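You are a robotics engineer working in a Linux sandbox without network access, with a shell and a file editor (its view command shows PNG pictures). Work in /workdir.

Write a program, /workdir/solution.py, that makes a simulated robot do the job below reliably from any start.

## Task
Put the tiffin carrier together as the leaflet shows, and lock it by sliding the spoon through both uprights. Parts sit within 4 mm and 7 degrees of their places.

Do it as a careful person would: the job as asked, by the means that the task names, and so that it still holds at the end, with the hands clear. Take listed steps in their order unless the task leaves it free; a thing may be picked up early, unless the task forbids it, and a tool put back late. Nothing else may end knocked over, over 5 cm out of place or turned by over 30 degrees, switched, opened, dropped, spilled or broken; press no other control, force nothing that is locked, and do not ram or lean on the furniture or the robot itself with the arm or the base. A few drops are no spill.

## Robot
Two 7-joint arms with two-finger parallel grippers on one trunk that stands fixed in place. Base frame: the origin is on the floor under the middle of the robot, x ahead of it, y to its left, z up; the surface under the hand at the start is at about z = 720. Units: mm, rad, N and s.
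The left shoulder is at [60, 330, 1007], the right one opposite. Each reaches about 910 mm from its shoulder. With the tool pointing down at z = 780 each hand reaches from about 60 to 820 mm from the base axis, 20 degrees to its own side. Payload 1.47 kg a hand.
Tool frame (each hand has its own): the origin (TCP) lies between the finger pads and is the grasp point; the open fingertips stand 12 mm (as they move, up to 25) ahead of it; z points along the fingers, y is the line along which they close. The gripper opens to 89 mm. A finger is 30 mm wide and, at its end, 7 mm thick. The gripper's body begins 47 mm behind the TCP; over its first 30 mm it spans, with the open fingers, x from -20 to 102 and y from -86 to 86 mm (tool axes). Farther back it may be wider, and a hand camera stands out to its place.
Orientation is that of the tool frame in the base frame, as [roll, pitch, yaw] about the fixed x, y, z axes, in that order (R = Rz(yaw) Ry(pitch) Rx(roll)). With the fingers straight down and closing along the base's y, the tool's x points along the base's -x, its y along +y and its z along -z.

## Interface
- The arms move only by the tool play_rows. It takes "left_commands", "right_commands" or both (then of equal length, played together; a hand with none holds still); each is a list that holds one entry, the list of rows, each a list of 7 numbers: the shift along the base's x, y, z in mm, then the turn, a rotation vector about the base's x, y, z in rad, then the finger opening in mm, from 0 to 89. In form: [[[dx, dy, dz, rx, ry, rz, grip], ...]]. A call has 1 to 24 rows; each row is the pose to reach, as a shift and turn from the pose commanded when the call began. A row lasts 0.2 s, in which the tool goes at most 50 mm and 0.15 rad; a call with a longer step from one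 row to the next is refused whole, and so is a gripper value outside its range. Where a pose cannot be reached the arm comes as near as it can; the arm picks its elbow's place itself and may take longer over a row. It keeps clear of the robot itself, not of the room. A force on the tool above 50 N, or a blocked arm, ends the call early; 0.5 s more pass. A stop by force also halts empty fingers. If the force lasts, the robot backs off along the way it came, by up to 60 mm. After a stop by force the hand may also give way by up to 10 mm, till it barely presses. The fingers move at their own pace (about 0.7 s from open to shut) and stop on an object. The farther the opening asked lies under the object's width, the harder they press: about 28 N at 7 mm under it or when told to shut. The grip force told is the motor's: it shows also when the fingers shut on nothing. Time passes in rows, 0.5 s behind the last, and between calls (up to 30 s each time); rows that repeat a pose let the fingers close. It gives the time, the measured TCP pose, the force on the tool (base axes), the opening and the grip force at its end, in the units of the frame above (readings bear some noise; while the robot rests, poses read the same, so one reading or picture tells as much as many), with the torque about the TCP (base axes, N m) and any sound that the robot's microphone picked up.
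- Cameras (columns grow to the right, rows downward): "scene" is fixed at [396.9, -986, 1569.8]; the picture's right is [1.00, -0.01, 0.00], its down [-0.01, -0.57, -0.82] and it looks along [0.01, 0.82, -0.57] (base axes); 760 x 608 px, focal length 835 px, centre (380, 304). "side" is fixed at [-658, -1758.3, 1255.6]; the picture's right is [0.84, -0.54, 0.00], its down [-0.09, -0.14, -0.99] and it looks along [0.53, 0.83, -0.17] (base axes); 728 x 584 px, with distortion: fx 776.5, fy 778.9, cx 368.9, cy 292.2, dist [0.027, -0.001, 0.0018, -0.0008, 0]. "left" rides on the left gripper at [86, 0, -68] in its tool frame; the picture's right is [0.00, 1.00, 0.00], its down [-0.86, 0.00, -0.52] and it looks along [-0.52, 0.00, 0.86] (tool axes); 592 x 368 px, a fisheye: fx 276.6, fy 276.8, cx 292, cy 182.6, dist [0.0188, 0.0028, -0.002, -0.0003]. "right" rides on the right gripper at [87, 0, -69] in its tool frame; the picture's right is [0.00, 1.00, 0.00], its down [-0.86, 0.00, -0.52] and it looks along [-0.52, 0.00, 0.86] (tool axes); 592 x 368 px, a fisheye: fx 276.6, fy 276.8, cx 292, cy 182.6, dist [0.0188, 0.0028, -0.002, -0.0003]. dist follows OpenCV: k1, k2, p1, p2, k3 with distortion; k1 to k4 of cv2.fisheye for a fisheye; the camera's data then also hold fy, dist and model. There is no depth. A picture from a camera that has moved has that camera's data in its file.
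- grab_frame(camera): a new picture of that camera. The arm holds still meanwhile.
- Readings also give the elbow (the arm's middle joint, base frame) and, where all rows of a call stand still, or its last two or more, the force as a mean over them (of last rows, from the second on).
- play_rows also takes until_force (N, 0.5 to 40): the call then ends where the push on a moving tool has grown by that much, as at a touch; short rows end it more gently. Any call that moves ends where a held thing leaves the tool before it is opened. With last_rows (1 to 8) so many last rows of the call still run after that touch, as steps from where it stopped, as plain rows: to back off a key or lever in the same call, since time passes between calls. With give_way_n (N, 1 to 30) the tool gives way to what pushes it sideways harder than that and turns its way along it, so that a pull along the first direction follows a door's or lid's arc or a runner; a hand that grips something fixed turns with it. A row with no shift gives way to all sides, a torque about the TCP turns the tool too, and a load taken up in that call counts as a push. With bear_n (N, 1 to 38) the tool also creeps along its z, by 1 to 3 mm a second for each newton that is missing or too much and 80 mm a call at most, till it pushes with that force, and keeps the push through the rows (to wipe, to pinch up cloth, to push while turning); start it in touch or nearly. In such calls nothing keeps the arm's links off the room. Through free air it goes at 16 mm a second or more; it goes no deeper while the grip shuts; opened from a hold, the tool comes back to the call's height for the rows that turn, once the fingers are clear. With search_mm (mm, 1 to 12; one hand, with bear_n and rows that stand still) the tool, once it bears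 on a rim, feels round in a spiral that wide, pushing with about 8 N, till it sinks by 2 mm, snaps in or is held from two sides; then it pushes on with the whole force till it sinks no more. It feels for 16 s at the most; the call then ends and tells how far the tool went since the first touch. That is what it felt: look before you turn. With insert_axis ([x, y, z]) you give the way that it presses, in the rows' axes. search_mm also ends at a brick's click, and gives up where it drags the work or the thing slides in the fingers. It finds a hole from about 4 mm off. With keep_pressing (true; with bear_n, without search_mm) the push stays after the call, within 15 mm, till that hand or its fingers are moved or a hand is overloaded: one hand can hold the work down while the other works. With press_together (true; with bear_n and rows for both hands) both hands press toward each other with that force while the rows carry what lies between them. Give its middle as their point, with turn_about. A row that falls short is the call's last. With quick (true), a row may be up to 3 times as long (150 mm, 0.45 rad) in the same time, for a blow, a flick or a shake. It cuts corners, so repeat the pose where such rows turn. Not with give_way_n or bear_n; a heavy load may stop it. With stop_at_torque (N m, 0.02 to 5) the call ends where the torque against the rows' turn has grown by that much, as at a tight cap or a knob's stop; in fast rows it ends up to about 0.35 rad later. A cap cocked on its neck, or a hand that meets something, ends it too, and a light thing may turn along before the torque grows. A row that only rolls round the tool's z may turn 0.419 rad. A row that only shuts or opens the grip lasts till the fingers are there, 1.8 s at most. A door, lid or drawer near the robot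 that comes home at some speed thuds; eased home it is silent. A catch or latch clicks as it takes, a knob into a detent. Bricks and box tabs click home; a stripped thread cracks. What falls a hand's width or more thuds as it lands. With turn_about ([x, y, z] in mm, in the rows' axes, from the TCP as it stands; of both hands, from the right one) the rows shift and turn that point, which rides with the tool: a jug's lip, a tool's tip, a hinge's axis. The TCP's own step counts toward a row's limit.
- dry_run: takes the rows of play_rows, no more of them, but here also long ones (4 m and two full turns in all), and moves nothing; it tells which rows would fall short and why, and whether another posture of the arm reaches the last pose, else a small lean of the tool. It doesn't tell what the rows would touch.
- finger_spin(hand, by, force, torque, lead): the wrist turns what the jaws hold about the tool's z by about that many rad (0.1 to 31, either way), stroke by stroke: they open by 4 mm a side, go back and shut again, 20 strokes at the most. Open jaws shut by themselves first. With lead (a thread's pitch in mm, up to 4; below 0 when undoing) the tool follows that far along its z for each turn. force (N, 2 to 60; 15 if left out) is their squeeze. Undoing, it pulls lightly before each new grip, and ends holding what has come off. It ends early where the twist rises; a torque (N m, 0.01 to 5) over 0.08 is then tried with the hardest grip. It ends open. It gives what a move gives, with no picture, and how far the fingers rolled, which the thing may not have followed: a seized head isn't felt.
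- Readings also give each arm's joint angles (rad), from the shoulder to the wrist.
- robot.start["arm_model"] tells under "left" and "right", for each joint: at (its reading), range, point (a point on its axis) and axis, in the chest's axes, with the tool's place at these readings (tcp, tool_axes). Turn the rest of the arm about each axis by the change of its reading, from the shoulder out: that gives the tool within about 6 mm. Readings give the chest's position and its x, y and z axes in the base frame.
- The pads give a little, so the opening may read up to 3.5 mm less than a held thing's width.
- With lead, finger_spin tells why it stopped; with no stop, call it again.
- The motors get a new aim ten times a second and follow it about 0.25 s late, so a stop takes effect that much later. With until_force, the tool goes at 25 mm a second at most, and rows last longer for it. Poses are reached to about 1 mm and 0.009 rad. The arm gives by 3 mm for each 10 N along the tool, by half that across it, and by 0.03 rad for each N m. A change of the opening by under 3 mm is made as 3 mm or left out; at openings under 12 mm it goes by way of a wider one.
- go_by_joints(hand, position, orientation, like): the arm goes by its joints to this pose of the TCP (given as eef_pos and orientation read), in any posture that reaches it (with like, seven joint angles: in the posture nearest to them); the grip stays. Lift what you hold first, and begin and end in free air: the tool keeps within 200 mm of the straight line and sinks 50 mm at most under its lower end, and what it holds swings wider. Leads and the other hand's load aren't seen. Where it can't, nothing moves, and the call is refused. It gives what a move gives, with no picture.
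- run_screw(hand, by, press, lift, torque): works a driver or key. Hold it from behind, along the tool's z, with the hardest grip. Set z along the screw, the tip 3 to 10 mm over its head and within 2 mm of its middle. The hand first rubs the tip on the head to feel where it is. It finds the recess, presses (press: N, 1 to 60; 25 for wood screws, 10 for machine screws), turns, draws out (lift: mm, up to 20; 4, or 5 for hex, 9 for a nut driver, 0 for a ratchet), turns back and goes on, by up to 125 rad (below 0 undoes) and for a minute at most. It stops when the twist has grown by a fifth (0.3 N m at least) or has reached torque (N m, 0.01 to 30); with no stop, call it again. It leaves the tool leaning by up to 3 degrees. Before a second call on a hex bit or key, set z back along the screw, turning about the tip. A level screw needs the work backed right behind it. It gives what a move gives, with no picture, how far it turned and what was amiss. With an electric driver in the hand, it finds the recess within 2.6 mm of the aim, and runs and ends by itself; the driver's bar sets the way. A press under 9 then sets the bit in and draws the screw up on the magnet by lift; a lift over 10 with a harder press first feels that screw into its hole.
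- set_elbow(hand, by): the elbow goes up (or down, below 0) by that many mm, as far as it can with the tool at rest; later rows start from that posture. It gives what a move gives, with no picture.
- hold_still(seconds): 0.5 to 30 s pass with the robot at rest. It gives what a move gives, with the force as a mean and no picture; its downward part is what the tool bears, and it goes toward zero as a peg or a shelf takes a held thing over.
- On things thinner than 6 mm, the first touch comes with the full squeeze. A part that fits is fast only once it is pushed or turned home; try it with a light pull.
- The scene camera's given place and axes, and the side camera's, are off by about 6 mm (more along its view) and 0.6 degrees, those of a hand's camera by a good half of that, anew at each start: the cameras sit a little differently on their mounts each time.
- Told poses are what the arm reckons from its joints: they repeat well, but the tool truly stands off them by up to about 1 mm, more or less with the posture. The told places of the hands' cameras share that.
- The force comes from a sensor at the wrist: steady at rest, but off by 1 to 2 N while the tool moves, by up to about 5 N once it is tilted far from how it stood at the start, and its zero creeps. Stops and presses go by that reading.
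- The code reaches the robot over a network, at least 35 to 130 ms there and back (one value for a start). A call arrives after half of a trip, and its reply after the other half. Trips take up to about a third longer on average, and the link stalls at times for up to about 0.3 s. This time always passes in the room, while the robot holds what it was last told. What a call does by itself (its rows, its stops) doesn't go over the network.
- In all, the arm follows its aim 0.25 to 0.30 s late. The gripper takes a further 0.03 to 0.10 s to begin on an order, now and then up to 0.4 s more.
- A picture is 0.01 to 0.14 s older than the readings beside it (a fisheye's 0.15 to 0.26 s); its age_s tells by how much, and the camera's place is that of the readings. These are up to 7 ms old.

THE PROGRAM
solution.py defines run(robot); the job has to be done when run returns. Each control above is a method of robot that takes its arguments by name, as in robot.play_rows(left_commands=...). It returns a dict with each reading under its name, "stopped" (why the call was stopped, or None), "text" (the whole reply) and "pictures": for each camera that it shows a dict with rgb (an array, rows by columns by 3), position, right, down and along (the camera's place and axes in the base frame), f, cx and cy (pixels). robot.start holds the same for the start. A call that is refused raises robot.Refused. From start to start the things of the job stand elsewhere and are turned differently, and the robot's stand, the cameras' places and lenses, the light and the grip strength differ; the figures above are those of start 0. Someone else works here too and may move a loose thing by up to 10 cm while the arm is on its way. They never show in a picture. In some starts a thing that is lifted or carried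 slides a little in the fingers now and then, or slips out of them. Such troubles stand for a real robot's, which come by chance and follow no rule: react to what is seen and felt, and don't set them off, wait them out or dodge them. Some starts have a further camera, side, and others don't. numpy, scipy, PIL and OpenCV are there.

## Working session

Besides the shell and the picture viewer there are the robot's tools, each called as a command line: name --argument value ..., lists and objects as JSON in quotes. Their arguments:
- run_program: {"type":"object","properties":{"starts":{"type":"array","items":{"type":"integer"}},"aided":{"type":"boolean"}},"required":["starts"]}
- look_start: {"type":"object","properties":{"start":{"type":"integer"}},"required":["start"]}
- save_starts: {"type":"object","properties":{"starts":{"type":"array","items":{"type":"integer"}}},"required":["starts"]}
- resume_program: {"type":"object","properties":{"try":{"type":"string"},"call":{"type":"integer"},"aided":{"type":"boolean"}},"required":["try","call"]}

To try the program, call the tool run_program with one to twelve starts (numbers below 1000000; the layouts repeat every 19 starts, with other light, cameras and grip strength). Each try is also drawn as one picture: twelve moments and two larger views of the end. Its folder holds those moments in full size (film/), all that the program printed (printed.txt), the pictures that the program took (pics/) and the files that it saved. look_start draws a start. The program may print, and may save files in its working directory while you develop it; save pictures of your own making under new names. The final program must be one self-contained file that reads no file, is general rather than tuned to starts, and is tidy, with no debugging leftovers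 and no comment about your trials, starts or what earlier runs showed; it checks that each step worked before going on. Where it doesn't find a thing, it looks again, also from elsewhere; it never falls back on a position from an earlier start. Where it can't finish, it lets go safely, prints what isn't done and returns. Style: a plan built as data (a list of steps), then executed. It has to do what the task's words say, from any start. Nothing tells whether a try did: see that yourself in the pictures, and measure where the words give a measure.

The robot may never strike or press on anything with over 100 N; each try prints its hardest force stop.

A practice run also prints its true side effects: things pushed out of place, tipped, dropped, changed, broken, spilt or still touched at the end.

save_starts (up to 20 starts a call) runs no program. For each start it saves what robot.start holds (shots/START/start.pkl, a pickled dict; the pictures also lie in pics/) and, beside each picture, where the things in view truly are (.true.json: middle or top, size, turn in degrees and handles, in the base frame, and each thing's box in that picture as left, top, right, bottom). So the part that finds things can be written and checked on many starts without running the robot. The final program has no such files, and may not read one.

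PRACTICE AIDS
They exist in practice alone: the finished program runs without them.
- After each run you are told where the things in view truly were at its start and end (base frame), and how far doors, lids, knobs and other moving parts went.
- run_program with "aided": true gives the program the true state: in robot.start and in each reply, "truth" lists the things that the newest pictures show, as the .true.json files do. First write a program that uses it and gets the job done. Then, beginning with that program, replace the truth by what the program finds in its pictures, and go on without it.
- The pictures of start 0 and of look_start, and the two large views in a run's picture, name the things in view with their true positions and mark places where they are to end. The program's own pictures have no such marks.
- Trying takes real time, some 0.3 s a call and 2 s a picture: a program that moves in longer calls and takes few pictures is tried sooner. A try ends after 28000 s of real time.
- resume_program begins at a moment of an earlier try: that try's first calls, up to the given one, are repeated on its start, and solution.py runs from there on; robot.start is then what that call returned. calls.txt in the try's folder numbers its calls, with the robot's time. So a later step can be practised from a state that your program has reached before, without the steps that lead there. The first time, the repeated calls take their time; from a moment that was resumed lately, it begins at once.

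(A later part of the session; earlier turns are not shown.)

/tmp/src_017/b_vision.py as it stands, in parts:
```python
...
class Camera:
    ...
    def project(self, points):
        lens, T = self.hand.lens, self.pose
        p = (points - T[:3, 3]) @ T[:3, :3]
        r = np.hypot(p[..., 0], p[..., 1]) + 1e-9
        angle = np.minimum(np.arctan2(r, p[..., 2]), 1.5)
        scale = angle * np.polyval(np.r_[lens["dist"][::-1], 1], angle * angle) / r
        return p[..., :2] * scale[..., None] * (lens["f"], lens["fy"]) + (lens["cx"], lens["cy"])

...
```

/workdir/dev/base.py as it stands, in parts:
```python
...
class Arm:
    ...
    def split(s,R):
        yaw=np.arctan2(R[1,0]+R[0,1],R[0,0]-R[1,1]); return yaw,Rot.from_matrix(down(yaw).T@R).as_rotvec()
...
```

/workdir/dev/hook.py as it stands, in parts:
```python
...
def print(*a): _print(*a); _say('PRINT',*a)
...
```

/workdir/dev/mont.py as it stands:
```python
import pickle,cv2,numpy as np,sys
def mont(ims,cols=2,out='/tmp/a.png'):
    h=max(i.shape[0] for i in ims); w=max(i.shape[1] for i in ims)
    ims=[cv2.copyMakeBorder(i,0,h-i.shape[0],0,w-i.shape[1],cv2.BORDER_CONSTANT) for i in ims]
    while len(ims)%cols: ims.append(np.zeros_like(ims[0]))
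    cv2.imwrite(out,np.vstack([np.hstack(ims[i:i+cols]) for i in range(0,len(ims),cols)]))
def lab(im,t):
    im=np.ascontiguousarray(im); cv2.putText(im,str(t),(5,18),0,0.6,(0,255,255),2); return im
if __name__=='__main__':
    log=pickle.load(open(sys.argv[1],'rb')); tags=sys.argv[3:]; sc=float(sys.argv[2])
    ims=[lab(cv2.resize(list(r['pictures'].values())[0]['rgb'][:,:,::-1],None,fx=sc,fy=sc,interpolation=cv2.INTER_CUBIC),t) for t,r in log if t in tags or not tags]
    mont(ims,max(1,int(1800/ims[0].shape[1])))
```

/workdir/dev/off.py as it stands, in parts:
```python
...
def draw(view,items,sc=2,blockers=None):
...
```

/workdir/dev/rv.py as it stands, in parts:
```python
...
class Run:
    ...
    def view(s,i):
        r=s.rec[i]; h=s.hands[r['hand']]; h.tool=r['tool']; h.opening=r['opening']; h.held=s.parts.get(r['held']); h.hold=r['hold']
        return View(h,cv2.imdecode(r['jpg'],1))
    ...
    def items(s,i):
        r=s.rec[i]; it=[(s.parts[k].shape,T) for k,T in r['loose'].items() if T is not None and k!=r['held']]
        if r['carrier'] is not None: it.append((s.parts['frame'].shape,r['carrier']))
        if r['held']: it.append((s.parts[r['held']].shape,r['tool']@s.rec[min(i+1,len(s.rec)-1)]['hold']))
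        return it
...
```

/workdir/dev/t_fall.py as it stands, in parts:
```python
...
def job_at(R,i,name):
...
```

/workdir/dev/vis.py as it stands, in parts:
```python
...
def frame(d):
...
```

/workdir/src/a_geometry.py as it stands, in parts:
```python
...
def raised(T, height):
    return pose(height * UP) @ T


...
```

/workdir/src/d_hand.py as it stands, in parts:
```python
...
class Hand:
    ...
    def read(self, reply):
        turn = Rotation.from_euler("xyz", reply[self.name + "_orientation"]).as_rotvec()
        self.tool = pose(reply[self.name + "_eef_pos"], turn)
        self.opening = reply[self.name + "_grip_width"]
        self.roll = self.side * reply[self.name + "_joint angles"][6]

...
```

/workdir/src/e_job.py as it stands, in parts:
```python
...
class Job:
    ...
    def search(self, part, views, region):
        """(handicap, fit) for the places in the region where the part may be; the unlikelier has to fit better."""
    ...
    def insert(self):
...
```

```bash
cd /workdir && cat > dev/t_spoon.py <<'E'
# spoon hold episodes in the logs: grasp, times, true tilt and opening, how it ended
import re,glob,sys
for f in sorted(glob.glob('runs/0[12]*/log.txt')):
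    r=int(f[5:8])
    if r not in map(int,sys.argv[1:]): continue
    L=open(f).read().split('\n'); i=[k for k,l in enumerate(L) if 'STEP spoon' in l]
    if not i: continue
    out=[]; cur=None
    for l in L[i[0]:]:
        m=re.match(r'(\d+) (\d+)s',l)
        if not m: continue
        t=int(m[2])
        if '=== grasp spoon' in l or 'handed over True' in l:
            g='bowl' if 'handed' in l or float(l.split('[')[1].split()[0])>60 else 'shaft'; cur=[g,None,[]]; out.append(cur)
        m=re.search(r'TRUE spoon in tool \[(\S+) (\S+) (\S+) (\S+) (\S+)\] \[(\S+), (\S+)\].* w (\S+)',l)
        if m and cur and abs(float(m[3]))<75 and float(m[8])<31 and abs(float(m[2]))<40:
            if cur[1] is None: cur[1]=t
            cur[2].append('%d:z%.0f/t%.0f/w%.0f'%(t-cur[1],float(m[3]),float(m[5]),float(m[8])))
        if cur and cur[1] and ('left the fingers' in l or 'let go' in l): cur[2].append('%d:%s'%(t-cur[1],'LOST' if 'left the' in l else 'go')); cur=None
    print(f[5:-8],' | '.join(c[0]+' '+' '.join(c[2][:1]+c[2][1:][-5:]) for c in out if c[1]))
E
python dev/t_spoon.py 12 14 16 20 | cut -c1-900
```

```text
012_start27 bowl 0:z20/t0/w28 8:z28/t19/w30 80:z21/t12/w29 80:go
012_start29 bowl 0:z6/t0/w26 45:z6/t1/w26 83:go
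012_start30 bowl 0:z19/t0/w26 47:z20/t1/w26 90:go
012_start32 bowl 0:z19/t0/w26 46:z20/t1/w26 69:z20/t1/w26 109:z20/t0/w26 147:z21/t2/w26 148:go | bowl 0:z15/t0/w26 0:go
012_start34 bowl 0:z19/t0/w26 2:LOST
012_start36 bowl 0:z19/t0/w28 31:z21/t2/w28 46:z21/t0/w28 86:go
012_start41 bowl 0:z19/t0/w26 44:z20/t1/w26 84:go | bowl 0:z19/t0/w26 0:go
012_start43 bowl 0:z19/t0/w26 2:LOST | bowl 0:z17/t180/w27 3:LOST
012_start45 bowl 0:z6/t0/w26 38:z7/t1/w26 48:z7/t3/w26 88:go
012_start47 bowl 0:z20/t0/w28 46:z21/t2/w28 70:z22/t2/w28 108:z22/t1/w28 142:z24/t1/w28 151:go
012_start63 bowl 0:z6/t0/w26 49:z7/t0/w26 86:go
014_start100 bowl 0:z20/t1/w28 45:z21/t0/w28 86:z23/t1/w28 88:go
014_start102 bowl 0:z20/t0/w26 50:z20/t2/w26 93:go | bowl 0:z20/t0/w26 0:go
014_start103 bowl 0:z19/t0/w28 179:z20/t4/w27 187:z20/t3/w26 204:z24/t2/w26 244:z24/t0/w26 283:go
014_start104 bowl 0:z19/t0/w26 45:z19/t1/w26 88:go
014_start105 bowl 0:z20/t0/w26 47:z21/t1/w26 91:go
014_start106 bowl 0:z19/t0/w26 9:z20/t1/w26 48:z20/t0/w26 91:go
014_start107 bowl 0:z19/t0/w26 52:z19/t1/w26 99:go
014_start108 bowl 0:z19/t0/w26 48:z20/t1/w26 57:z20/t3/w26 83:z21/t1/w26 93:go
014_start109 bowl 0:z19/t0/w28 41:z21/t1/w28 81:go
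014_start110 bowl 0:z19/t0/w26 9:z19/t0/w26 43:z20/t0/w26 85:go
014_start111 bowl 0:z20/t0/w26 7:z23/t6/w26 44:z24/t2/w26 54:z24/t0/w26 87:go
016_start101 bowl 0:z19/t0/w28 34:z21/t2/w28 53:z21/t1/w28 92:z23/t0/w28 96:go
016_start103 bowl 0:z19/t1/w28 48:z20/t1/w28 94:z23/t1/w28 94:go
016_start112 bowl 0:z20/t0/w26 35:z21/t4/w26 48:z22/t1/w26 72:z22/t3/w26 96:go
016_start113 bowl 0:z19/t0/w28 50:z21/t1/w28 87:z23/t0/w28 98:go
016_start114 bowl 0:z20/t0/w26 52:z20/t3/w26 99:go
016_start115 bowl 0:z19/t0/w28 29:z20/t2/w28 76:z22/t1/w28 122:go
016_start116 bowl 0:z19/t0/w26 3:LOST | shaft 0:z24/t1/w8 3:LOST | shaft 0:z22/t180/w8 9:z29/t135/w8 29:z30/t169/w8 35:z41/t112/w8 37:z41/t96/w8 56:z42/t97/w24 | bowl 0:z19/t97/w26 14:z19/t5/w26 33:z19/t9/w25 46:z19/t3/w25 52:z24/t74/w6 52:LOST | shaft 0:z23/t1/w8 24:z26/t2/w8 26:z27/t4/w8 36:z29/t6/w8 43:z28/t0/w0 43:LOST | shaft 0:z14/t0/w8 6:z14/t13/w8 11:z14/t32/w8 15:z14/t45/w8 30:z20/t28/w8 33:LOST | shaft 0:z24/t1/w8 3:LOST | shaft 0:z25/t1/w8 3:LOST | shaft 0:z25/t1/w8 6:z24/t20/w8 11:z24/t45/w8 25:LOST
016_start117 bowl 0:z19/t0/w28 12:z20/t3/w28 27:z22/t1/w28 46:z23/t1/w28 91:go | bowl 0:z17/t0/w28 0:go
016_start118 bowl 0:z20/t0/w26 17:z21/t3/w26 32:z21/t1/w26 48:z22/t2/w26 95:go
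016_start119 bowl 0:z20/t0/w26 29:z24/t7/w26 47:z24/t1/w26 68:z25/t6/w26 74:z24/t3/w26 92:go
016_start121 bowl 0:z19/t0/w28 32:z27/t2/w28 37:z31/t6/w28 50:z32/t2/w28 87:z34/t0/w28 98:go
020_start101 bowl 0:z19/t0/w28 38:z20/t2/w28 51:z21/t0/w28 93:go
020_start116 bowl 0:z19/t0/w26 41:z19/t1/w26 88:go
020_start120 bowl 0:z19/t0/w28 35:z25/t5/w28 54:z25/t0/w28 97:go
020_start122 bowl 0:z19/t0/w26 3:LOST | shaft 0:z14/t8/w8 30:z16/t27/w8 35:z16/t6/w8 38:z16/t2/w8 43:z20/t2/w8 55:go | bowl 0:z19/t0/w26 47:z20/t0/w26 92:go
020_start123 bowl 0:z19/t0/w26 49:z20/t0/w26 88:go
020_start124 bowl 0:z19/t1/w28 9:z21/t5/w28 12:z22/t8/w27 63:z24/t8/w27 82:z15/t11/w27 82:go | bowl 0:z18/t0/w28 42:z23/t19/w25 99:z23/t19/w25 123:z24/t21/w25 128:z24/t91/w6 128:LOST
020_start125 bowl 0:z20/t0/w26 189:z21/t1/w26 217:z21/t1/w26 222:z23/t7/w26 259:z23/t7/w26 299:go
020_start126 bowl 0:z20/t0/w26 48:z20/t0/w26 90:go
020_start127 bowl 0:z19/t0/w28 50:z22/t0/w28 95:go
020_start128 bowl 0:z19/t0/w26 31:LOST | shaft 0:z24/t1/w8 26:go | shaft 0:z23/t1/w8 5:z23/t1/w8 23:z24/t1/w24 | bowl 0:z44/t1/w27 140:z51/t3/w26 182:z51/t6/w26 192:z51/t9/w26 254:z62/t88/w6 254:LOST | shaft 0:z21/t180/w8 8:z21/t160/w8 13:z20/t135/w8 32:z20/t90/w8 49:z20/t90/w24 57:z-30/t90/w24 | bowl 0:z20/t90/w26 6:z19/t75/w26 130:z20/t54/w26
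020_start129 bowl 0:z18/t0/w26 44:z20/t0/w26 85:go
020_start130 bowl 0:z6/t0/w28 46:z7/t0/w28 95:go
```

```bash
cd /workdir && awk '$1>=421 && $1<=545' runs/020_start128/log.txt | grep -v " align " | head -60 | cut -c1-250; echo; grep -B3 -A2 "out of reach" runs/020_start125/log.txt | cut -c1-250
```

```text
421 1059s play_rows  ['heard: thud'] [363.4 136.6 1030.1] F [-0.20 0.20 -0.10] w 46.0
421 1059s    TRUE spoon at [326.0 185.0 723.0 -5.0 180.0] [720.0, 726.0] tool [363 137 1030] w 46.0
431 1076s spot carrier [123, 124, 125, 126] True  last 0.39[0.43 0.36]2335 [385.2 104.9 720.1] 16.4 err [0.2 1.9 0.1] yaw -3.6 tilt 0.0/0
431 1076s spot spoon [123, 124, 125, 126] True 1:0.27[0.34 0.21]496 1:0.65[0.71 0.58]465 3:0.15[0.12 0.13]347 0:0.09[0.07 0.09]436 last 0.09[0.07 0.09]436 [324.7 186.0 722.5] -5.5 err [-1.3 1.0 -2.1] yaw -0.5 tilt 0.0/180
435 1100s spot spoon [127, 128] True 1:0.31[0.54 0.19]225 1:0.73[0.75 0.67]195 5:0.74[0.75 0.71]195 0:0.74[0.75 0.70]195 last 0.74[0.75 0.70]195 [327.1 185.0 722.0] -5.4 err [1.1 0.0 -2.6] yaw -0.4 tilt 0.9/180
435 1100s === face up False 0.71[0.70 0.70]648 rim -1.9 err [1.1 0.0 -2.6] yaw -0.4 tilt 0.9/180
435 1100s home spoon False [-48.99 197.56 0.40] TRULY [-27.4 97.2 4.6] yaw -25 tilt 180
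437 1111s === grasp spoon right [-50.0 -0.0 25.0] [0.00 0.00 -1.00] [-1.00 0.00 0.00] twin 0
441 1127s spot spoon [129] True 1:0.23[0.46 0.13]225 1:0.53[0.67 0.39]155 0:0.64[0.68 0.55]152 last 0.64[0.68 0.55]152 [326.3 186.5 722.5] -5.3 err [0.3 1.5 -2.1] yaw -0.3 tilt 1.8/180
444 1133s spot spoon [130] True  last 0.60[0.81 0.41]146 [325.8 186.6 722.9] -5.2 err [-0.3 1.6 -1.7] yaw -0.2 tilt 2.0/180
446 1137s play_rows stopped in row 10 (right hand): the force on the tool changed by as mu [] [276.9 191.1 746.6] F [1.00 0.10 1.00] w 23.6
449 1141s    TRUE spoon in tool [-50.8 -0.5 21.3 179.4 180.0] [743.0, 750.0] tool [276 191 770] w 8.0
450 1141s hold [131] spoon kept 0.52[0.71 0.09]92 slid 0.52[0.72 0.00]93 NEW [-50.0 0.1 21.9] [-0.5 -0.0 -179.9] w 8.0 err [-0.7 0.7 -2.1] yaw 0.7 tilt 1.5/180
452 1141s dry left hand would fall short: row 2, 3 (row 2: the arm would meet the other arm; short by 134.0 mm and 0.401 rad; no clear posture reaches the last pose from here)
454 1141s dry left hand would fall short: row 2, 3 (row 2: the arm would meet the other arm; short by 172.0 mm and 0.367 rad; no clear posture reaches the last pose from here)
456 1141s dry left hand would fall short: row 2, 3 (row 2: the arm would meet the other arm; short by 111.0 mm and 0.244 rad; no clear posture reaches the last pose from here)
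458 1141s dry left hand would fall short: row 3 (row 3: the arm would meet the other arm; short by 77.0 mm and 0.0 rad; no clear posture reaches the last pose from here; it does with the tool turned by [-0.367, 0.2
460 1141s dry left hand would fall short: row 3, 4 (row 3: the arm would meet the other arm; short by 15.0 mm and 0.052 rad; no clear posture reaches the last pose from here; it does with the tool turned by [0.14, 
463 1149s    TRUE spoon in tool [-50.9 -0.1 21.2 -179.6 160.0] [1023.0, 1040.0] tool [420 38 1053] w 8.0
464 1154s    TRUE spoon in tool [-49.9 1.1 20.4 -178.7 135.0] [1076.0, 1104.0] tool [610 -166 1106] w 8.0
466 1160s    TRUE spoon in tool [-51.2 -2.2 111.4 0.9 135.0] [1077.0, 1104.0] tool [509 -72 1168] w 88.8
467 1161s === meet True ('right', '[610 -166 1106]', 'z', '[0.01 0.71 -0.71]', 'x', '[1.00 -0.00 0.00]') ('left', '[509 -72 1167]', 'z', '[0.00 -0.70 -0.71]', 'x', '[-1.00 -0.00 -0.00]')
469 1161s hold [132, 133] spoon kept 0.68[0.66 0.67]205 slid 0.69[0.66 0.68]204 NEW [-49.1 -0.2 22.0] [0.0 0.0 -180.0] w 8.0 err [0.8 3.2 -1.3] yaw -1.2 tilt 45.0/135
470 1167s    TRUE spoon in tool [745.0 -137.7 -33.8 -98.6 135.0] [1077.0, 1104.0] tool [300 561 1060] w 88.8
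471 1168s === side ['0.13[0.53 0.04]105', '0.73[0.72 0.69]108'] err [0.7 0.9 1.0] yaw -1.2 tilt 135.0/135
471 1168s === put down False [325.8 186.6 722.9]
474 1173s    TRUE spoon in tool [-49.8 0.1 20.4 -178.1 90.0] [1076.0, 1104.0] tool [453 -145 1090] w 8.0
475 1178s    TRUE spoon in tool [-73.4 0.1 109.3 -6.9 90.0] [1076.0, 1104.0] tool [274 -113 1090] w 88.8
476 1179s === meet True ('right', '[453 -145 1090]', 'z', '[-0.50 0.86 0.00]', 'x', '[0.86 0.50 0.00]') ('left', '[274 -113 1090]', 'z', '[0.63 -0.78 -0.00]', 'x', '[-0.78 -0.63 0.00]')
478 1179s hold [134, 135] spoon kept 0.69[0.71 0.64]210 slid 0.68[0.70 0.63]223 NEW [-50.9 0.5 21.5] [0.4 -178.5 0.0] w 8.0 err [-0.7 -1.0 -0.4] yaw -0.3 tilt 89.7/90
479 1184s    TRUE spoon in tool [-76.3 -1.0 64.0 -8.4 90.0] [1076.0, 1104.0] tool [300 -153 1089] w 46.4
481 1184s hold [136, 137] spoon kept 0.69[0.63 0.74]214 slid 0.69[0.63 0.73]214 NEW [-51.1 0.7 21.9] [0.5 -178.4 0.0] w 8.0 err [-1.1 -0.8 -0.5] yaw -0.3 tilt 89.7/90
482 1187s    TRUE spoon in tool [-76.3 -0.7 19.6 -8.4 90.0] [1076.0, 1104.0] tool [329 -186 1089] w 46.4
484 1190s    TRUE spoon in tool [-49.8 0.0 20.4 -178.1 90.0] [1076.0, 1104.0] tool [453 -145 1090] w 24.0
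485 1193s    TRUE spoon in tool [-49.4 -0.4 90.2 -178.1 90.0] [1076.0, 1104.0] tool [488 -205 1089] w 24.0
486 1198s    TRUE spoon in tool [379.8 36.6 -30.3 131.7 90.0] [1076.0, 1104.0] tool [300 -520 1060] w 24.0
487 1198s hold [138] spoon kept 0.85[0.88 0.77]72 slid 0.85[0.88 0.77]72 NEW [-75.7 0.4 18.0] [0.0 -8.8 0.3] w 26.4 err [-0.7 -0.4 -1.1] yaw -0.3 tilt 89.6/90
487 1198s === handed over True left err [-0.7 -0.4 -1.1] yaw -0.3 tilt 89.6/90
488 1200s    TRUE spoon in tool [-76.4 -0.8 19.6 -8.4 90.0] [1076.0, 1104.0] tool [329 -187 1089] w 26.4
489 1200s hold [139] spoon kept 0.85[0.87 0.77]72 slid 0.85[0.87 0.78]72  [-75.7 0.4 18.0] [0.0 -8.8 0.3] w 26.4 err [-0.8 -0.5 -1.1] yaw -0.3 tilt 89.6/90
491 1206s play_rows  ['left hand out of reach, approached as far as the arm can: row 9 (row 9: the arm would meet'] [338.2 -167.1 1076.4] F [0.50 0.50 0.20] w 26.4
491 1206s    TRUE spoon in tool [-76.8 -0.1 19.3 -8.5 75.0] [1059.0, 1090.0] tool [338 -167 1076] w 26.4
491 1206s PRINT Setback: the left arm did not get there (out of reach).
493 1207s hold [140] spoon kept 0.83[0.85 0.75]72 slid 0.83[0.85 0.75]72  [-75.7 0.4 18.0] [0.0 -8.8 0.3] w 26.4 err [-0.4 -1.2 -0.7] yaw 0.1 tilt 75.3/75
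495 1212s play_rows  ['left hand out of reach, approached as far as the arm can: row 2 (row 2: the arm would meet'] [338.2 -167.0 1076.3] F [0.40 0.50 0.20] w 26.4
495 1212s PRINT Setback: the left arm did not get there (out of reach).
497 1213s hold [141] spoon kept 0.83[0.85 0.75]72 slid 0.83[0.85 0.75]72  [-75.7 0.4 18.0] [0.0 -8.8 0.3] w 26.4 err [-0.3 -1.1 -0.7] yaw 0.1 tilt 75.3/75
499 1217s play_rows  ['left hand out of reach, approached as far as the arm can: row 2 (row 2: the arm would meet'] [338.2 -166.9 1076.3] F [0.40 0.50 0.10] w 26.4
499 1217s PRINT Setback: the left arm did not get there (out of reach).
501 1219s hold [142] spoon kept 0.83[0.85 0.74]72 slid 0.83[0.85 0.75]72  [-75.7 0.4 18.0] [0.0 -8.8 0.3] w 26.4 err [-1.3 -1.1 -0.7] yaw 0.1 tilt 75.3/75
503 1223s play_rows  ['left hand out of reach, approached as far as the arm can: row 2 (row 2: the arm would meet'] [338.2 -166.9 1076.3] F [0.30 0.50 0.10] w 26.4
503 1223s PRINT Setback: the left arm did not get there (out of reach).
505 1224s hold [143] spoon kept 0.83[0.85 0.75]72 slid 0.83[0.85 0.75]72  [-75.7 0.4 18.0] [0.0 -8.8 0.3] w 26.4 err [-1.3 -1.1 -0.7] yaw 0.1 tilt 75.3/75
507 1228s play_rows  ['left hand out of reach, approached as far as the arm can: row 2 (row 2: the arm would meet'] [338.2 -167.0 1076.3] F [0.30 0.50 0.10] w 26.4
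507 1228s PRINT Setback: the left arm did not get there (out of reach).
509 1230s hold [144] spoon kept 0.83[0.85 0.75]72 slid 0.83[0.85 0.75]72  [-75.7 0.4 18.0] [0.0 -8.8 0.3] w 26.4 err [-1.3 -1.1 -0.7] yaw 0.1 tilt 75.3/75
511 1234s play_rows  ['left hand out of reach, approached as far as the arm can: row 2 (row 2: the arm would meet'] [338.2 -167.0 1076.3] F [0.30 0.50 0.10] w 26.4
511 1234s PRINT Setback: the left arm did not get there (out of reach).
513 1236s hold [145] spoon kept 0.83[0.85 0.75]72 slid 0.83[0.85 0.76]72  [-75.7 0.4 18.0] [0.0 -8.8 0.3] w 26.4 err [-1.4 -1.1 -0.7] yaw 0.1 tilt 75.3/75
515 1240s play_rows  ['left hand out of reach, approached as far as the arm can: row 2 (row 2: the arm would meet'] [338.3 -166.9 1076.3] F [0.40 0.40 0.10] w 26.4

223 524s    TRUE lid in tool [-2.2 1.0 23.3 -136.5 3.0] [975.0, 1007.0] tool [487 -27 1014] w 21.6
224 527s    TRUE lid in tool [-7.3 -0.1 23.7 -135.6 3.0] [973.0, 1007.0] tool [501 3 1014] w 21.6
225 527s hold [65] lid kept 0.12[0.08 0.13]113 slid 0.66[0.73 0.56]113 NEW [-6.4 0.9 36.1] [-3.1 0.7 2.9] w 21.6 err [-1.0 0.4 0.6] yaw -0.0 tilt 3.1/3
226 528s play_rows  ['right hand out of reach, approached as far as the arm can: row 4 (row 4: joint 1 at its en'] [506.5 64.6 1013.4] F [0.50 -0.50 -0.60] w 21.6
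226 528s PRINT Setback: the right arm did not get there (out of reach).
227 530s === unwind right
228 533s play_rows stopped in row 12 (right hand): the held thing left the tool; the comm ['heard: thud'] [396.0 -262.6 1040.6] F [0.30 -0.70 0.30] w 0.0
--
257 595s    TRUE lid in tool [-0.7 -0.3 22.4 -125.6 0.0] [745.0, 771.0] tool [431 -209 780] w 22.0
258 595s hold [74] lid kept 0.63[0.76 0.50]119 slid 0.63[0.77 0.49]118 NEW [0.4 0.0 34.5] [-0.4 -0.4 0.2] w 22.0 err [-0.3 0.9 0.9] yaw -0.0 tilt 0.1/0
261 602s hold [75] lid kept 0.65[0.71 0.56]119 slid 0.66[0.74 0.56]119  [0.4 0.0 34.5] [-0.4 -0.4 0.2] w 22.0 err [-1.1 -0.0 0.5] yaw 0.0 tilt 0.2/0
262 604s play_rows  ['right hand out of reach, approached as far as the arm can: row 4 (row 4: joint 1 at its en'] [507.7 64.9 1014.9] F [0.30 -0.40 -0.20] w 21.6
262 604s    TRUE lid in tool [-1.0 0.2 21.9 -121.6 1.0] [979.0, 1008.0] tool [508 65 1015] w 21.6
262 604s PRINT Setback: the right arm did not get there (out of reach).
263 606s === unwind right
265 613s joints [-0.641, -0.572, -0.016, 2.297, -0.002, 1.417, -2.056]
```

```bash
cd /workdir && n=$(grep -n "STEP spoon" runs/020_start125/log.txt | cut -d: -f1); tail -n +$n runs/020_start125/log.txt | grep -v "spot\| align \| check " | cut -c1-190 | head -75; grep -B8 -A3 "right hand's way" runs/020_start125/log.txt | cut -c1-220; cat dev/off.py dev/t_fall.py | head -70
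```

```text
332 748s ######## STEP spoon
333 754s    TRUE spoon at [630.0 251.0 744.0 -90.0 0.0] [741.0, 747.0] tool [299 -520 1060] w 44.0
334 754s === grasp spoon left [77.3 0.0 6.0] [-0.15 -0.00 -0.99] [0.99 -0.00 -0.15] twin 0
344 779s    TRUE spoon in tool [-76.0 0.8 20.1 0.8 0.0] [765.0, 771.0] tool [631 174 776] w 26.4
345 779s hold [98] spoon kept 0.81[0.76 0.79]62 slid 0.82[0.76 0.80]62 NEW [-75.4 0.5 17.3] [0.0 -8.1 0.4] w 26.4 err [0.3 -0.9 1.1] yaw -0.4 tilt 0.6/0
349 791s hold [99] spoon kept 0.67[0.68 0.60]62 slid 0.75[0.67 0.76]63  [-75.4 0.5 17.3] [0.0 -8.1 0.4] w 26.4 err [0.1 -0.3 0.3] yaw 0.2 tilt 0.2/0
351 794s hold [100] spoon kept 0.91[0.88 0.87]62 slid 0.91[0.88 0.87]62  [-75.4 0.5 17.3] [0.0 -8.1 0.4] w 26.4 err [0.1 -0.0 1.4] yaw 0.2 tilt 0.1/0
356 824s    TRUE spoon in tool [-110.8 -178.2 239.0 105.3 1.0] [892.0, 900.0] tool [570 -69 1030] w 88.8
358 825s watcher [570.9 -69.9 1030.0] -51 0.60[0.65 0.55]669 [-0.8 -0.2 0.1 -0.0 0.0 -0.0]
360 825s hold [102, 103] spoon kept 0.81[0.77 0.81]140 slid 0.81[0.77 0.80]140 NEW [-75.3 0.6 18.3] [0.0 -8.8 0.5] w 26.4 err [0.3 -0.2 -0.5] yaw 0.1 tilt 0.6/1
361 829s    TRUE spoon in tool [-75.2 -0.4 20.3 1.0 0.0] [893.0, 900.0] tool [605 283 904] w 26.4
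362 830s hold_still  [] [604.8 283.3 904.3] F [0.10 0.60 -0.40] w 26.4
364 835s hold_still  [] [593.9 267.9 905.0] F [-0.40 0.30 -0.60] w 26.4
366 835s hold [104, 105] spoon kept 0.79[0.76 0.79]143 slid 0.79[0.77 0.78]143 NEW [-75.4 0.6 18.8] [0.0 -9.0 0.5] w 26.4 err [0.1 -1.0 -0.4] yaw 0.5 tilt 0.1/0
368 840s hold_still  [] [593.4 268.6 904.7] F [-0.30 0.50 -0.80] w 26.4
370 844s hold_still  [] [586.5 258.1 905.0] F [0.70 1.80 -0.20] w 26.4
370 844s PRINT Setback: the spoon has met an upright.
373 854s    TRUE spoon in tool [773.1 132.5 53.7 -24.4 0.0] [1002.0, 1009.0] tool [299 -520 1060] w 88.8
375 855s hold [106] spoon kept 0.88[0.86 0.82]62 slid 0.90[0.86 0.86]63  [-75.4 0.6 18.8] [0.0 -9.0 0.5] w 26.4 err [0.7 -0.3 -0.6] yaw -0.4 tilt 0.1/0
376 857s    TRUE spoon in tool [-75.2 -0.2 19.7 0.9 0.0] [1002.0, 1009.0] tool [603 283 1014] w 26.4
378 862s hold [107] spoon kept 0.89[0.85 0.86]63 slid 0.89[0.84 0.87]62  [-75.4 0.6 18.8] [0.0 -9.0 0.5] w 26.4 err [-0.1 0.0 0.6] yaw -0.4 tilt 0.0/0
380 866s hold [108] spoon kept 0.74[0.76 0.66]63 slid 0.79[0.73 0.78]62  [-75.4 0.6 18.8] [0.0 -9.0 0.5] w 26.4 err [0.0 -0.6 -0.6] yaw -0.4 tilt 0.1/0
385 894s    TRUE spoon in tool [-114.1 -177.0 239.5 105.5 0.0] [893.0, 900.0] tool [571 -70 1030] w 88.8
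387 896s watcher [570.7 -70.0 1030.1] -51 0.60[0.65 0.55]668 [-0.5 -0.4 0.5 -0.0 0.0 -0.0]
389 896s hold [110, 111] spoon kept 0.82[0.81 0.79]140 slid 0.82[0.81 0.80]139 NEW [-75.1 0.6 18.9] [0.0 -9.3 0.5] w 26.4 err [0.6 -0.8 -0.6] yaw 0.1 tilt 0.2/0
390 899s    TRUE spoon in tool [-74.9 0.6 20.5 0.9 0.0] [893.0, 900.0] tool [603 284 904] w 26.4
391 900s hold_still  [] [602.5 283.7 904.5] F [-0.20 -0.10 -0.90] w 26.4
393 905s hold_still  [] [591.6 268.4 904.9] F [-0.30 0.40 -1.20] w 26.4
395 905s hold [112, 113] spoon kept 0.82[0.79 0.81]142 slid 0.82[0.80 0.81]143 NEW [-75.3 0.6 19.1] [0.0 -9.3 0.4] w 26.4 err [0.8 -0.4 0.2] yaw -0.5 tilt 0.3/0
397 910s hold_still  [] [591.6 268.4 904.9] F [-0.30 0.20 -1.10] w 26.4
399 914s hold_still  [] [584.5 258.6 904.6] F [0.70 1.40 -1.10] w 26.4
399 914s PRINT Setback: the spoon has met an upright.
402 924s    TRUE spoon in tool [773.1 134.3 54.6 -24.6 0.0] [1003.0, 1009.0] tool [300 -520 1060] w 88.8
403 925s    TRUE spoon in tool [773.8 130.1 53.7 -24.3 0.0] [1003.0, 1009.0] tool [300 -520 1060] w 88.8
404 925s hold [114] spoon kept 0.89[0.86 0.85]63 slid 0.90[0.86 0.86]63  [-75.3 0.6 19.1] [0.0 -9.3 0.4] w 26.4 err [0.3 -0.5 -0.2] yaw -0.5 tilt 0.3/0
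405 927s    TRUE spoon in tool [-74.8 0.2 20.4 0.8 0.0] [1002.0, 1009.0] tool [602 284 1014] w 26.4
407 931s hold [115] spoon kept 0.89[0.85 0.86]63 slid 0.90[0.85 0.87]63  [-75.3 0.6 19.1] [0.0 -9.3 0.4] w 26.4 err [0.1 -0.5 0.4] yaw -0.4 tilt 0.2/0
409 935s hold [116] spoon kept 0.71[0.76 0.60]63 slid 0.79[0.73 0.78]63  [-75.3 0.6 19.1] [0.0 -9.3 0.4] w 26.4 err [-0.9 -0.9 -0.1] yaw -0.5 tilt 0.3/0
414 964s    TRUE spoon in tool [-114.9 -174.0 242.1 105.7 0.0] [893.0, 900.0] tool [570 -70 1030] w 88.8
416 965s watcher [569.9 -70.6 1030.1] -51 0.60[0.64 0.55]668 [0.5 -0.4 0.5 -0.0 0.0 -0.0]
418 965s hold [118, 119] spoon kept 0.82[0.79 0.81]140 slid 0.83[0.80 0.81]140 NEW [-75.0 0.6 19.6] [0.0 -9.8 0.5] w 26.4 err [1.1 -0.8 0.2] yaw 0.3 tilt 0.3/1
419 968s    TRUE spoon in tool [-74.9 0.5 20.9 0.6 1.0] [892.0, 899.0] tool [600 285 904] w 26.4
420 969s hold_still  [] [600.4 284.9 904.2] F [0.10 0.10 -0.60] w 26.4
422 974s hold_still  [] [589.9 268.4 904.7] F [-0.50 0.20 -0.60] w 26.4
424 974s hold [120, 121] spoon kept 0.84[0.82 0.81]142 slid 0.83[0.82 0.80]143 NEW [-75.0 0.6 20.1] [0.0 -10.1 0.4] w 26.4 err [0.5 -0.6 -0.3] yaw -0.2 tilt 0.6/1
426 979s hold_still  [] [589.3 269.7 904.2] F [-0.20 0.20 -1.10] w 26.4
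428 983s hold_still  [] [582.0 259.1 904.7] F [1.00 1.50 -0.80] w 26.4
428 983s PRINT Setback: the spoon has met an upright.
431 993s    TRUE spoon in tool [773.9 130.0 53.4 -24.4 1.0] [1003.0, 1009.0] tool [300 -520 1060] w 88.8
432 994s    TRUE spoon in tool [774.3 126.6 52.2 -24.2 1.0] [1003.0, 1009.0] tool [300 -520 1060] w 88.8
433 994s hold [122] spoon kept 0.88[0.84 0.85]63 slid 0.89[0.84 0.87]63  [-75.0 0.6 20.1] [0.0 -10.1 0.4] w 26.4 err [0.2 -0.3 -0.3] yaw 0.2 tilt 0.1/1
434 996s    TRUE spoon in tool [-74.7 0.2 21.2 0.2 1.0] [1003.0, 1009.0] tool [600 285 1014] w 26.4
435 1001s    TRUE spoon in tool [-73.5 0.8 22.6 0.2 7.0] [997.0, 1011.0] tool [295 118 1013] w 26.4
436 1001s hold [123] spoon kept 0.58[0.84 0.40]63 slid 0.89[0.84 0.87]68 NEW [-74.9 0.8 20.7] [0.0 -11.6 0.4] w 26.4 err [-0.6 -0.8 0.6] yaw 0.3 tilt 1.6/7
438 1004s hold [124] spoon kept 0.60[0.68 0.49]62 slid 0.73[0.65 0.74]69 NEW [-74.8 0.5 22.2] [0.0 -12.6 0.3] w 26.4 err [-0.4 -0.5 -1.7] yaw 0.1 tilt 2.5/7
443 1033s    TRUE spoon in tool [-114.6 -176.8 239.5 106.7 6.0] [893.0, 903.0] tool [569 -71 1030] w 88.8
445 1035s watcher [569.5 -71.4 1030.1] -51 0.61[0.67 0.55]667 [-0.2 -0.4 0.1 -0.0 0.0 -0.0]
447 1035s hold [126, 127] spoon kept 0.75[0.79 0.67]144 slid 0.80[0.79 0.78]144 NEW [-74.8 0.8 21.2] [0.1 -12.0 0.5] w 26.4 err [-0.2 -0.9 -0.6] yaw -0.4 tilt 0.4/6
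448 1038s    TRUE spoon in tool [-74.3 0.3 22.6 1.0 7.0] [892.0, 902.0] tool [602 283 904] w 26.4
449 1040s hold_still  [] [602.1 282.7 903.6] F [-0.20 0.00 -0.80] w 26.4
451 1044s hold_still  [] [592.0 267.4 903.7] F [-0.20 0.00 -1.00] w 26.4
453 1044s hold [128, 129] spoon kept 0.77[0.81 0.70]148 slid 0.81[0.80 0.78]148 NEW [-74.8 0.8 21.6] [0.1 -12.3 0.5] w 26.4 err [0.2 -0.7 -0.3] yaw -0.5 tilt 0.3/7
454 1047s hold_still  [] [592.0 267.4 903.7] F [0.00 -0.10 -0.90] w 26.4
456 1051s hold_still  [] [585.0 256.7 903.0] F [-0.20 -0.10 -0.90] w 26.4
458 1051s hold [130, 131] spoon kept 0.77[0.77 0.72]145 slid 0.80[0.77 0.80]146 NEW [-74.5 0.8 21.3] [0.1 -12.3 0.5] w 26.4 err [0.4 -0.3 -0.4] yaw -0.4 tilt 0.2/7
462 1059s hold [132, 133] spoon kept 0.62[0.61 0.58]160 slid 0.71[0.62 0.78]155 NEW [-74.6 0.9 21.5] [0.1 -12.4 0.6] w 26.4 err [0.5 -0.6 0.3] yaw 0.4 tilt 0.1/7
463 1062s hold_still  [] [523.3 167.2 903.1] F [-0.20 0.00 -1.00] w 26.4
465 1065s hold_still  [] [517.1 158.0 903.4] F [0.00 -0.30 -0.90] w 26.4
467 1065s hold [134, 135] spoon kept 0.61[0.58 0.61]151 slid 0.66[0.55 0.79]153 NEW [-74.3 1.6 21.2] [0.1 -12.3 1.2] w 26.4 err [1.0 0.0 0.8] yaw 1.0 tilt 0.2/7
469 1070s hold_still  [] [517.1 158.0 903.4] F [-0.20 -0.10 -1.20] w 26.4
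471 1074s hold_still  [] [511.9 150.5 903.0] F [0.00 0.00 -0.70] w 26.4
473 1074s hold [136, 137] spoon kept 0.61[0.61 0.57]147 slid 0.67[0.58 0.75]151 NEW [-74.6 1.6 21.5] [0.1 -12.3 1.2] w 26.4 err [1.1 -0.5 0.4] yaw 0.5 tilt 0.2/7
474 1078s let go [18.1 0.2 177.7] TRULY [18.8 1.0 177.6] yaw 0 tilt 7
475 1079s    TRUE spoon at [465.0 83.0 894.0 55.0 0.0] [891.0, 897.0] tool [509 147 903] w 46.0
483 1095s home spoon True [0.73 1.10 0.00] TRULY [18.0 0.4 175.6] yaw 0 tilt 0
18 45s spot spoon [0, 1, 2, 3, 4, 5] True  last 0.72[0.76 0.65]306 [630.6 250.8 745.6] -89.9 err [0.6 -0.2 -0.0] yaw 0.1 tilt 0.0/0
18 45s spot leaflet [0, 1, 2, 3, 4, 5] True 1:0.73[0.83 0.63]270 last 0.49[0.46 0.50]269 [743.8 -71.0 720.0] -91.6 err [-0.2 0.3 -0.0] yaw 0.4 tilt 0.0/0
18 45s ######## STEP deep tin
19 45s === grasp deep tin right [0.0 -51.0 52.0] [0.00 -0.00 -1.00] [1.00 0.00 0.00] twin 180
20 79s    TRUE deep tin at [473.0 238.0 751.0 -16.0 0.0] [720.0, 782.0] tool [459 189 1014] w 35.6
23 88s spot deep tin [6] True 1:0.63[0.71 0.53]221 0:0.63[0.71 0.54]221 last 0.63[0.71 0.54]221 [472.3 238.1 720.0] 163.8 err [-0.7 0.1 -0.0] yaw -0.2 tilt 0.0/0
24 91s    TRUE deep tin at [526.0 213.0 751.0 -16.0 0.0] [720.0, 782.0] tool [459 189 822] w 35.6
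25 93s play_rows stopped in row 6 (right hand): the force on the tool changed by as muc [] [458.3 190.1 805.9] F [-0.40 -0.30 0.90] w 35.6
25 93s PRINT Setback: something is in the right hand's way.
30 100s spot deep tin [7, 8] False  last 0.07[0.05 0.09]308 [472.3 238.1 720.0] 163.8 err [-53.7 25.1 -0.0] yaw -0.2 tilt 0.0/0
30 100s spot deep tin [7, 8] True 1:0.64[0.58 0.68]174 3:0.21[0.15 0.27]222 0:0.07[0.05 0.09]308 last 0.07[0.05 0.09]308 [525.7 212.4 720.0] 163.8 err [-0.3 -0.6 -0.0] yaw -0.2 tilt 0.0/0
35 115s spot deep tin [9, 10] True 1:0.65[0.67 0.61]321 0:0.65[0.67 0.62]321 last 0.65[0.67 0.62]321 [526.6 212.7 720.0] 164.2 err [0.6 -0.3 -0.0] yaw 0.2 tilt 0.0/0
import sys,pickle,glob,time
sys.path.insert(0,'/workdir/dev')
src=''.join(open(f).read() for f in sorted(glob.glob('/workdir/src/*.py')))
open('/tmp/sol_all.py','w').write(src)
sys.path.insert(0,'/tmp')
from sol_all import *
from mont import mont,lab
np.set_printoptions(precision=2,suppress=True,linewidth=160)
class Fake:
    class Refused(Exception): pass
    def __init__(s,start): s.start=start
def truth_of(tr):
    out={}
    for t in tr:
        n=t['name'].replace('tiffin','').strip(); out[n]=t
    return out
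def load_survey(n):
    start,log=pickle.load(open(f'/workdir/runs/008_start{n}/survey.pkl','rb'))
    rb=Fake(start); hands={k:Hand(rb,k) for k in ('left','right')}; views={'left':[],'right':[]}
    for k,tool,rgb,op in log:
        h=hands[k]; h.tool=tool; h.opening=op; views[k].append(View(h,rgb))
    return start,hands,views
def draw(view,items,sc=2,blockers=None):
    im=cv2.resize(view.rgb[:,:,::-1],None,fx=sc,fy=sc,interpolation=cv2.INTER_CUBIC).copy()
    for shape,T in items:
        p,_,w,key=shape.outline(apply(inv(T),view.pose[:3,3])); p=apply(T,p)
        if not len(p): continue
        s=view.sees(p,blockers(view) if blockers else ())
        for (u,v),k in zip(view.project(p[s]),key[s]):
            x,y=int(round((u+.5)*sc-.5)),int(round((v+.5)*sc-.5))
            im[y:y+1+(sc>2),x:x+1+(sc>2)]=(255,0,255) if k else (255,255,0)
    return im
# offline: find fallen parts in recorded views
import sys; sys.path.insert(0,'/workdir/dev')
from rv import *
def job_at(R,i,name):
    job=Job(Fake(R.start)); job.hands=[R.hands['left'],R.hands['right']]; r=R.rec[i]; job.hand=R.hands[r['hand']]
    for st in PLAN:
        job.step=st
        if st.part==name: break
        job.carrier.pose=job.loose[st.part].pose=np.eye(4); job.add_to_carrier()
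    job.carrier.pose=r['carrier']
    for k,p in job.loose.items(): p.pose=r['loose'][k]
    job.spoon_rest.pose=[q for q in R.rec if q['held']][0]['loose']['spoon']; job.part=job.loose[name]
    return job
if __name__=='__main__':
  ims=[]
  for a in sys.argv[1:]:
    run,name,ids=a.split(':'); ids=list(map(int,ids.split(',')))
    R=Run(run); job=job_at(R,ids[0],name); views=[R.view(i) for i in ids]; p=job.part; t0=time.process_time()
    t=[t for t in R.rec[ids[0]]['truth'] if name in t['name']]
    fits=[f for _,f in job.search(p,views,around(p.pose,250))]
    print(a,'true',t and (t[0]['centre'],t[0]['yaw'],t[0]['tilt']),'%.0fs'%(time.process_time()-t0))
    for f in fits: print('   %.2f'%f.merit,f.confirmed/(f.shown+3),f.shown,None if f.pose is None else (f.pose[:3,3],np.degrees(Rotation.from_matrix(f.pose[:3,:3]).as_euler('xyz'))))
    b=best_of(fits)
    ims+=[lab(draw(v,[(p.shape,b.pose)],1,job.blockers(p)),i) for v,i in zip(views[:2],ids)]
  mont(ims,2)
```

```bash
cd /workdir && cat dev/rv.py; awk '$1>=349 && $1<=372' runs/020_start125/log.txt | grep "align\|check\|spot" | cut -c1-200; awk '$1>=436 && $1<=460' runs/020_start125/log.txt | grep "align\|check\|spot" | cut -c1-200; grep -c "met an upright" runs/01[246]*/printed.txt runs/020*/printed.txt | grep -v ":0"; grep -h "met an upright" runs/01[246]*/printed.txt runs/020*/printed.txt | sort | uniq -c
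```

```text
import sys; sys.path.insert(0,'/workdir/dev')
from off import *
class Run:
    def __init__(s,name):
        d=glob.glob(f'/workdir/runs/{name}*')[0] if not name.startswith('/') else name
        if glob.glob(f'/workdir/runs/{name}'): d=f'/workdir/runs/{name}'
        s.start,s.rec=pickle.load(open(d+'/views.pkl','rb')); s.hands={k:Hand(Fake(s.start),k) for k in ('left','right')}; s.parts=make_parts()
        for r in s.rec: s.hands[r['hand']].mount=r['mount']
    def view(s,i):
        r=s.rec[i]; h=s.hands[r['hand']]; h.tool=r['tool']; h.opening=r['opening']; h.held=s.parts.get(r['held']); h.hold=r['hold']
        return View(h,cv2.imdecode(r['jpg'],1))
    def true(s,i,name):
        key=name.split()[0]; t=[t for t in s.rec[i]['truth'] if key in t['name']][0]
        dz={'spoon':-1.6,'lid':13,'handle':36.3,'frame':99,'deep tin':31,'medium tin':26,'shallow tin':21}[name]
        return level(np.array(t['centre'])-dz*UP,np.radians(t['yaw']))
    def items(s,i):
        r=s.rec[i]; it=[(s.parts[k].shape,T) for k,T in r['loose'].items() if T is not None and k!=r['held']]
        if r['carrier'] is not None: it.append((s.parts['frame'].shape,r['carrier']))
        if r['held']: it.append((s.parts[r['held']].shape,r['tool']@s.rec[min(i+1,len(s.rec)-1)]['hold']))
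        return it
if __name__=='__main__':
    R=Run(sys.argv[1]); sc=int(sys.argv[2]); ids=list(map(int,sys.argv[3:]))
    mont([lab(draw(R.view(i),R.items(i) if sc>0 else [],abs(sc),lambda v:v.own),i) for i in ids],max(1,3//abs(sc)+(abs(sc)==2)))
351 794s spot carrier [100] True 1:0.62[0.64 0.59]666 0:0.62[0.62 0.61]665 last 0.62[0.62 0.61]665 [458.3 68.4 720.0] 53.3 err [1.3 -0.6 0.0] yaw 0.3 tilt 0.0/0
351 794s spot carrier [99, 100] True  last 0.58[0.57 0.58]1320 [457.7 68.6 720.0] 53.3 err [0.7 -0.4 0.0] yaw 0.3 tilt 0.0/0
351 794s align 0.48[0.00 0.61]171 [456.8 69.2] 54.9 err [-0.2 0.2 0.0] yaw 1.9 tilt 0.0/0
360 825s check [102, 103] 0.60[0.65 0.55]742 [-0.2 0.1]
360 825s align 0.49[0.00 0.62]191 [456.6 69.4] 55.4 err [-0.4 0.4 0.0] yaw 2.4 tilt 0.0/0
366 835s check [104, 105] 0.60[0.66 0.54]745 [0.1 -0.3]
366 835s align 0.48[0.25 0.60]221 [456.5 69.5] 55.5 err [-0.5 0.5 0.0] yaw 2.5 tilt 0.0/0
438 1004s spot carrier [124] True 1:0.65[0.68 0.61]616 0:0.65[0.68 0.60]615 last 0.65[0.68 0.60]615 [455.5 67.4 720.1] 54.0 err [0.5 0.4 0.1] yaw -0.0 tilt 0.0/0
438 1004s spot carrier [123, 124] True  last 0.61[0.61 0.61]1248 [456.3 67.2 720.1] 53.7 err [1.3 0.2 0.1] yaw -0.3 tilt 0.0/0
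438 1004s align 0.48[0.00 0.61]132 [455.2 67.7] 55.3 err [0.2 0.7 0.1] yaw 1.3 tilt 0.0/0
447 1035s check [126, 127] 0.60[0.67 0.54]780 [-0.1 0.1]
447 1035s align 0.52[0.38 0.59]192 [455.0 67.9] 55.6 err [-0.0 0.9 0.1] yaw 1.6 tilt 0.0/0
453 1044s check [128, 129] 0.60[0.67 0.54]775 [0.3 -0.3]
453 1044s align 0.49[0.40 0.54]238 [455.0 67.9] 55.5 err [0.0 0.9 0.1] yaw 1.5 tilt 0.0/0
458 1051s check [130, 131] 0.61[0.67 0.55]784 [0.3 -0.3]
runs/012_start32/printed.txt:1
runs/012_start47/printed.txt:1
runs/020_start125/printed.txt:3
      5 Setback: the spoon has met an upright.
```

```bash
cd /workdir && cat > dev/t_align.py <<'E'
# carrier errors after spot and after each align, per step, from the logs
import re,glob,sys,numpy as np
from collections import defaultdict
rows=defaultdict(list)
for f in sorted(glob.glob('runs/0[12]*/log.txt')):
    if int(f[5:8]) not in map(int,sys.argv[1:]): continue
    step=None; seq=[]; last=None
    for l in open(f):
        if 'STEP' in l: step=l.split('STEP ')[1].strip(); seq=[]
        m=re.search(r'err \[(\S+) (\S+) (\S+)\] yaw (\S+)',l)
        if 'spot carrier' in l and m: seq=[[float(v) for v in m.groups()]]
        elif ' align ' in l and m and seq: seq.append([float(v) for v in m.groups()])
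        elif ('let go' in l or 'met an upright' in l) and len(seq)>2: rows[step].append((f[5:-8],seq[0],seq[1],seq[-1])); seq=[]
for k,v in rows.items():
    a=np.array([r[1:] for r in v]); print(k,len(v),'rms spot/first/last xy',np.sqrt((a[...,:2]**2).sum(-1).mean(0)).round(2),'yaw',np.sqrt((a[...,3]**2).mean(0)).round(2),'max',np.abs(a[...,3]).max(0))
for r in rows['spoon']:
    if max(abs(r[1][3]),abs(r[3][3]))>1.1: print(r)
E
python dev/t_align.py 12 14 16 20
python - <<'E'
import sys; sys.path.insert(0,'/workdir/dev')
from t_fall import *
R=Run('020_start125'); job=job_at(R,104,'spoon'); c=job.carrier
ims=[]
for i in (99,100,102,103):
    v=R.view(i); st=[(c.shape,c.pose)]
    im=draw(v,[(job.frame.shape,c.pose)],4,lambda v:v.own+v.load+st)
    u,w=v.project(raised(c.pose,150)[:3,3])*4
    u=int(np.clip(u,300,2368-300)); w=int(np.clip(w,260,1472-260))
    ims.append(lab(im[w-260:w+260,u-300:u+300].copy(),i))
mont(ims,2)
E
```

```text
deep tin 48 rms spot/first/last xy [0.84 0.85 0.72] yaw [0.53 0.54 0.34] max [1.1 1.1 0.8]
medium tin 48 rms spot/first/last xy [1.   0.87 0.73] yaw [0.53 0.66 0.48] max [1.3 1.8 1.6]
shallow tin 46 rms spot/first/last xy [0.91 0.87 0.81] yaw [0.59 0.8  0.67] max [2.  2.7 2.2]
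lid 46 rms spot/first/last xy [0.73 0.67 0.61] yaw [0.42 0.43 0.35] max [1.  1.1 0.8]
handle 45 rms spot/first/last xy [0.8  0.8  0.77] yaw [0.52 0.98 0.94] max [1.  2.1 2.1]
spoon 44 rms spot/first/last xy [0.73 0.83 0.7 ] yaw [0.49 0.96 0.94] max [1.2 2.3 3.2]
('016_start115', [0.6, 0.4, 0.0, 0.8], [-0.3, -1.1, 0.0, 1.9], [-0.1, -0.8, 0.0, 1.4])
('020_start122', [0.2, 0.5, 0.0, -1.2], [0.3, 0.0, 0.0, -0.6], [0.2, 0.1, 0.0, -0.4])
('020_start125', [0.7, -0.4, 0.0, 0.3], [-0.2, 0.2, 0.0, 1.9], [-0.5, 0.5, 0.0, 2.5])
('020_start125', [0.3, -0.5, 0.1, 0.5], [-0.6, 0.1, 0.1, 2.0], [-1.2, 0.6, 0.1, 2.8])
('020_start125', [0.5, -0.0, 0.1, 0.8], [-0.4, 0.5, 0.1, 2.3], [-0.8, 1.0, 0.1, 3.2])
('020_start125', [1.3, 0.2, 0.1, -0.3], [0.2, 0.7, 0.1, 1.3], [0.0, 0.9, 0.1, 1.5])
('020_start127', [0.5, -0.1, 0.1, 1.0], [-0.4, 0.4, 0.1, 1.8], [-0.4, 0.4, 0.1, 1.8])
```

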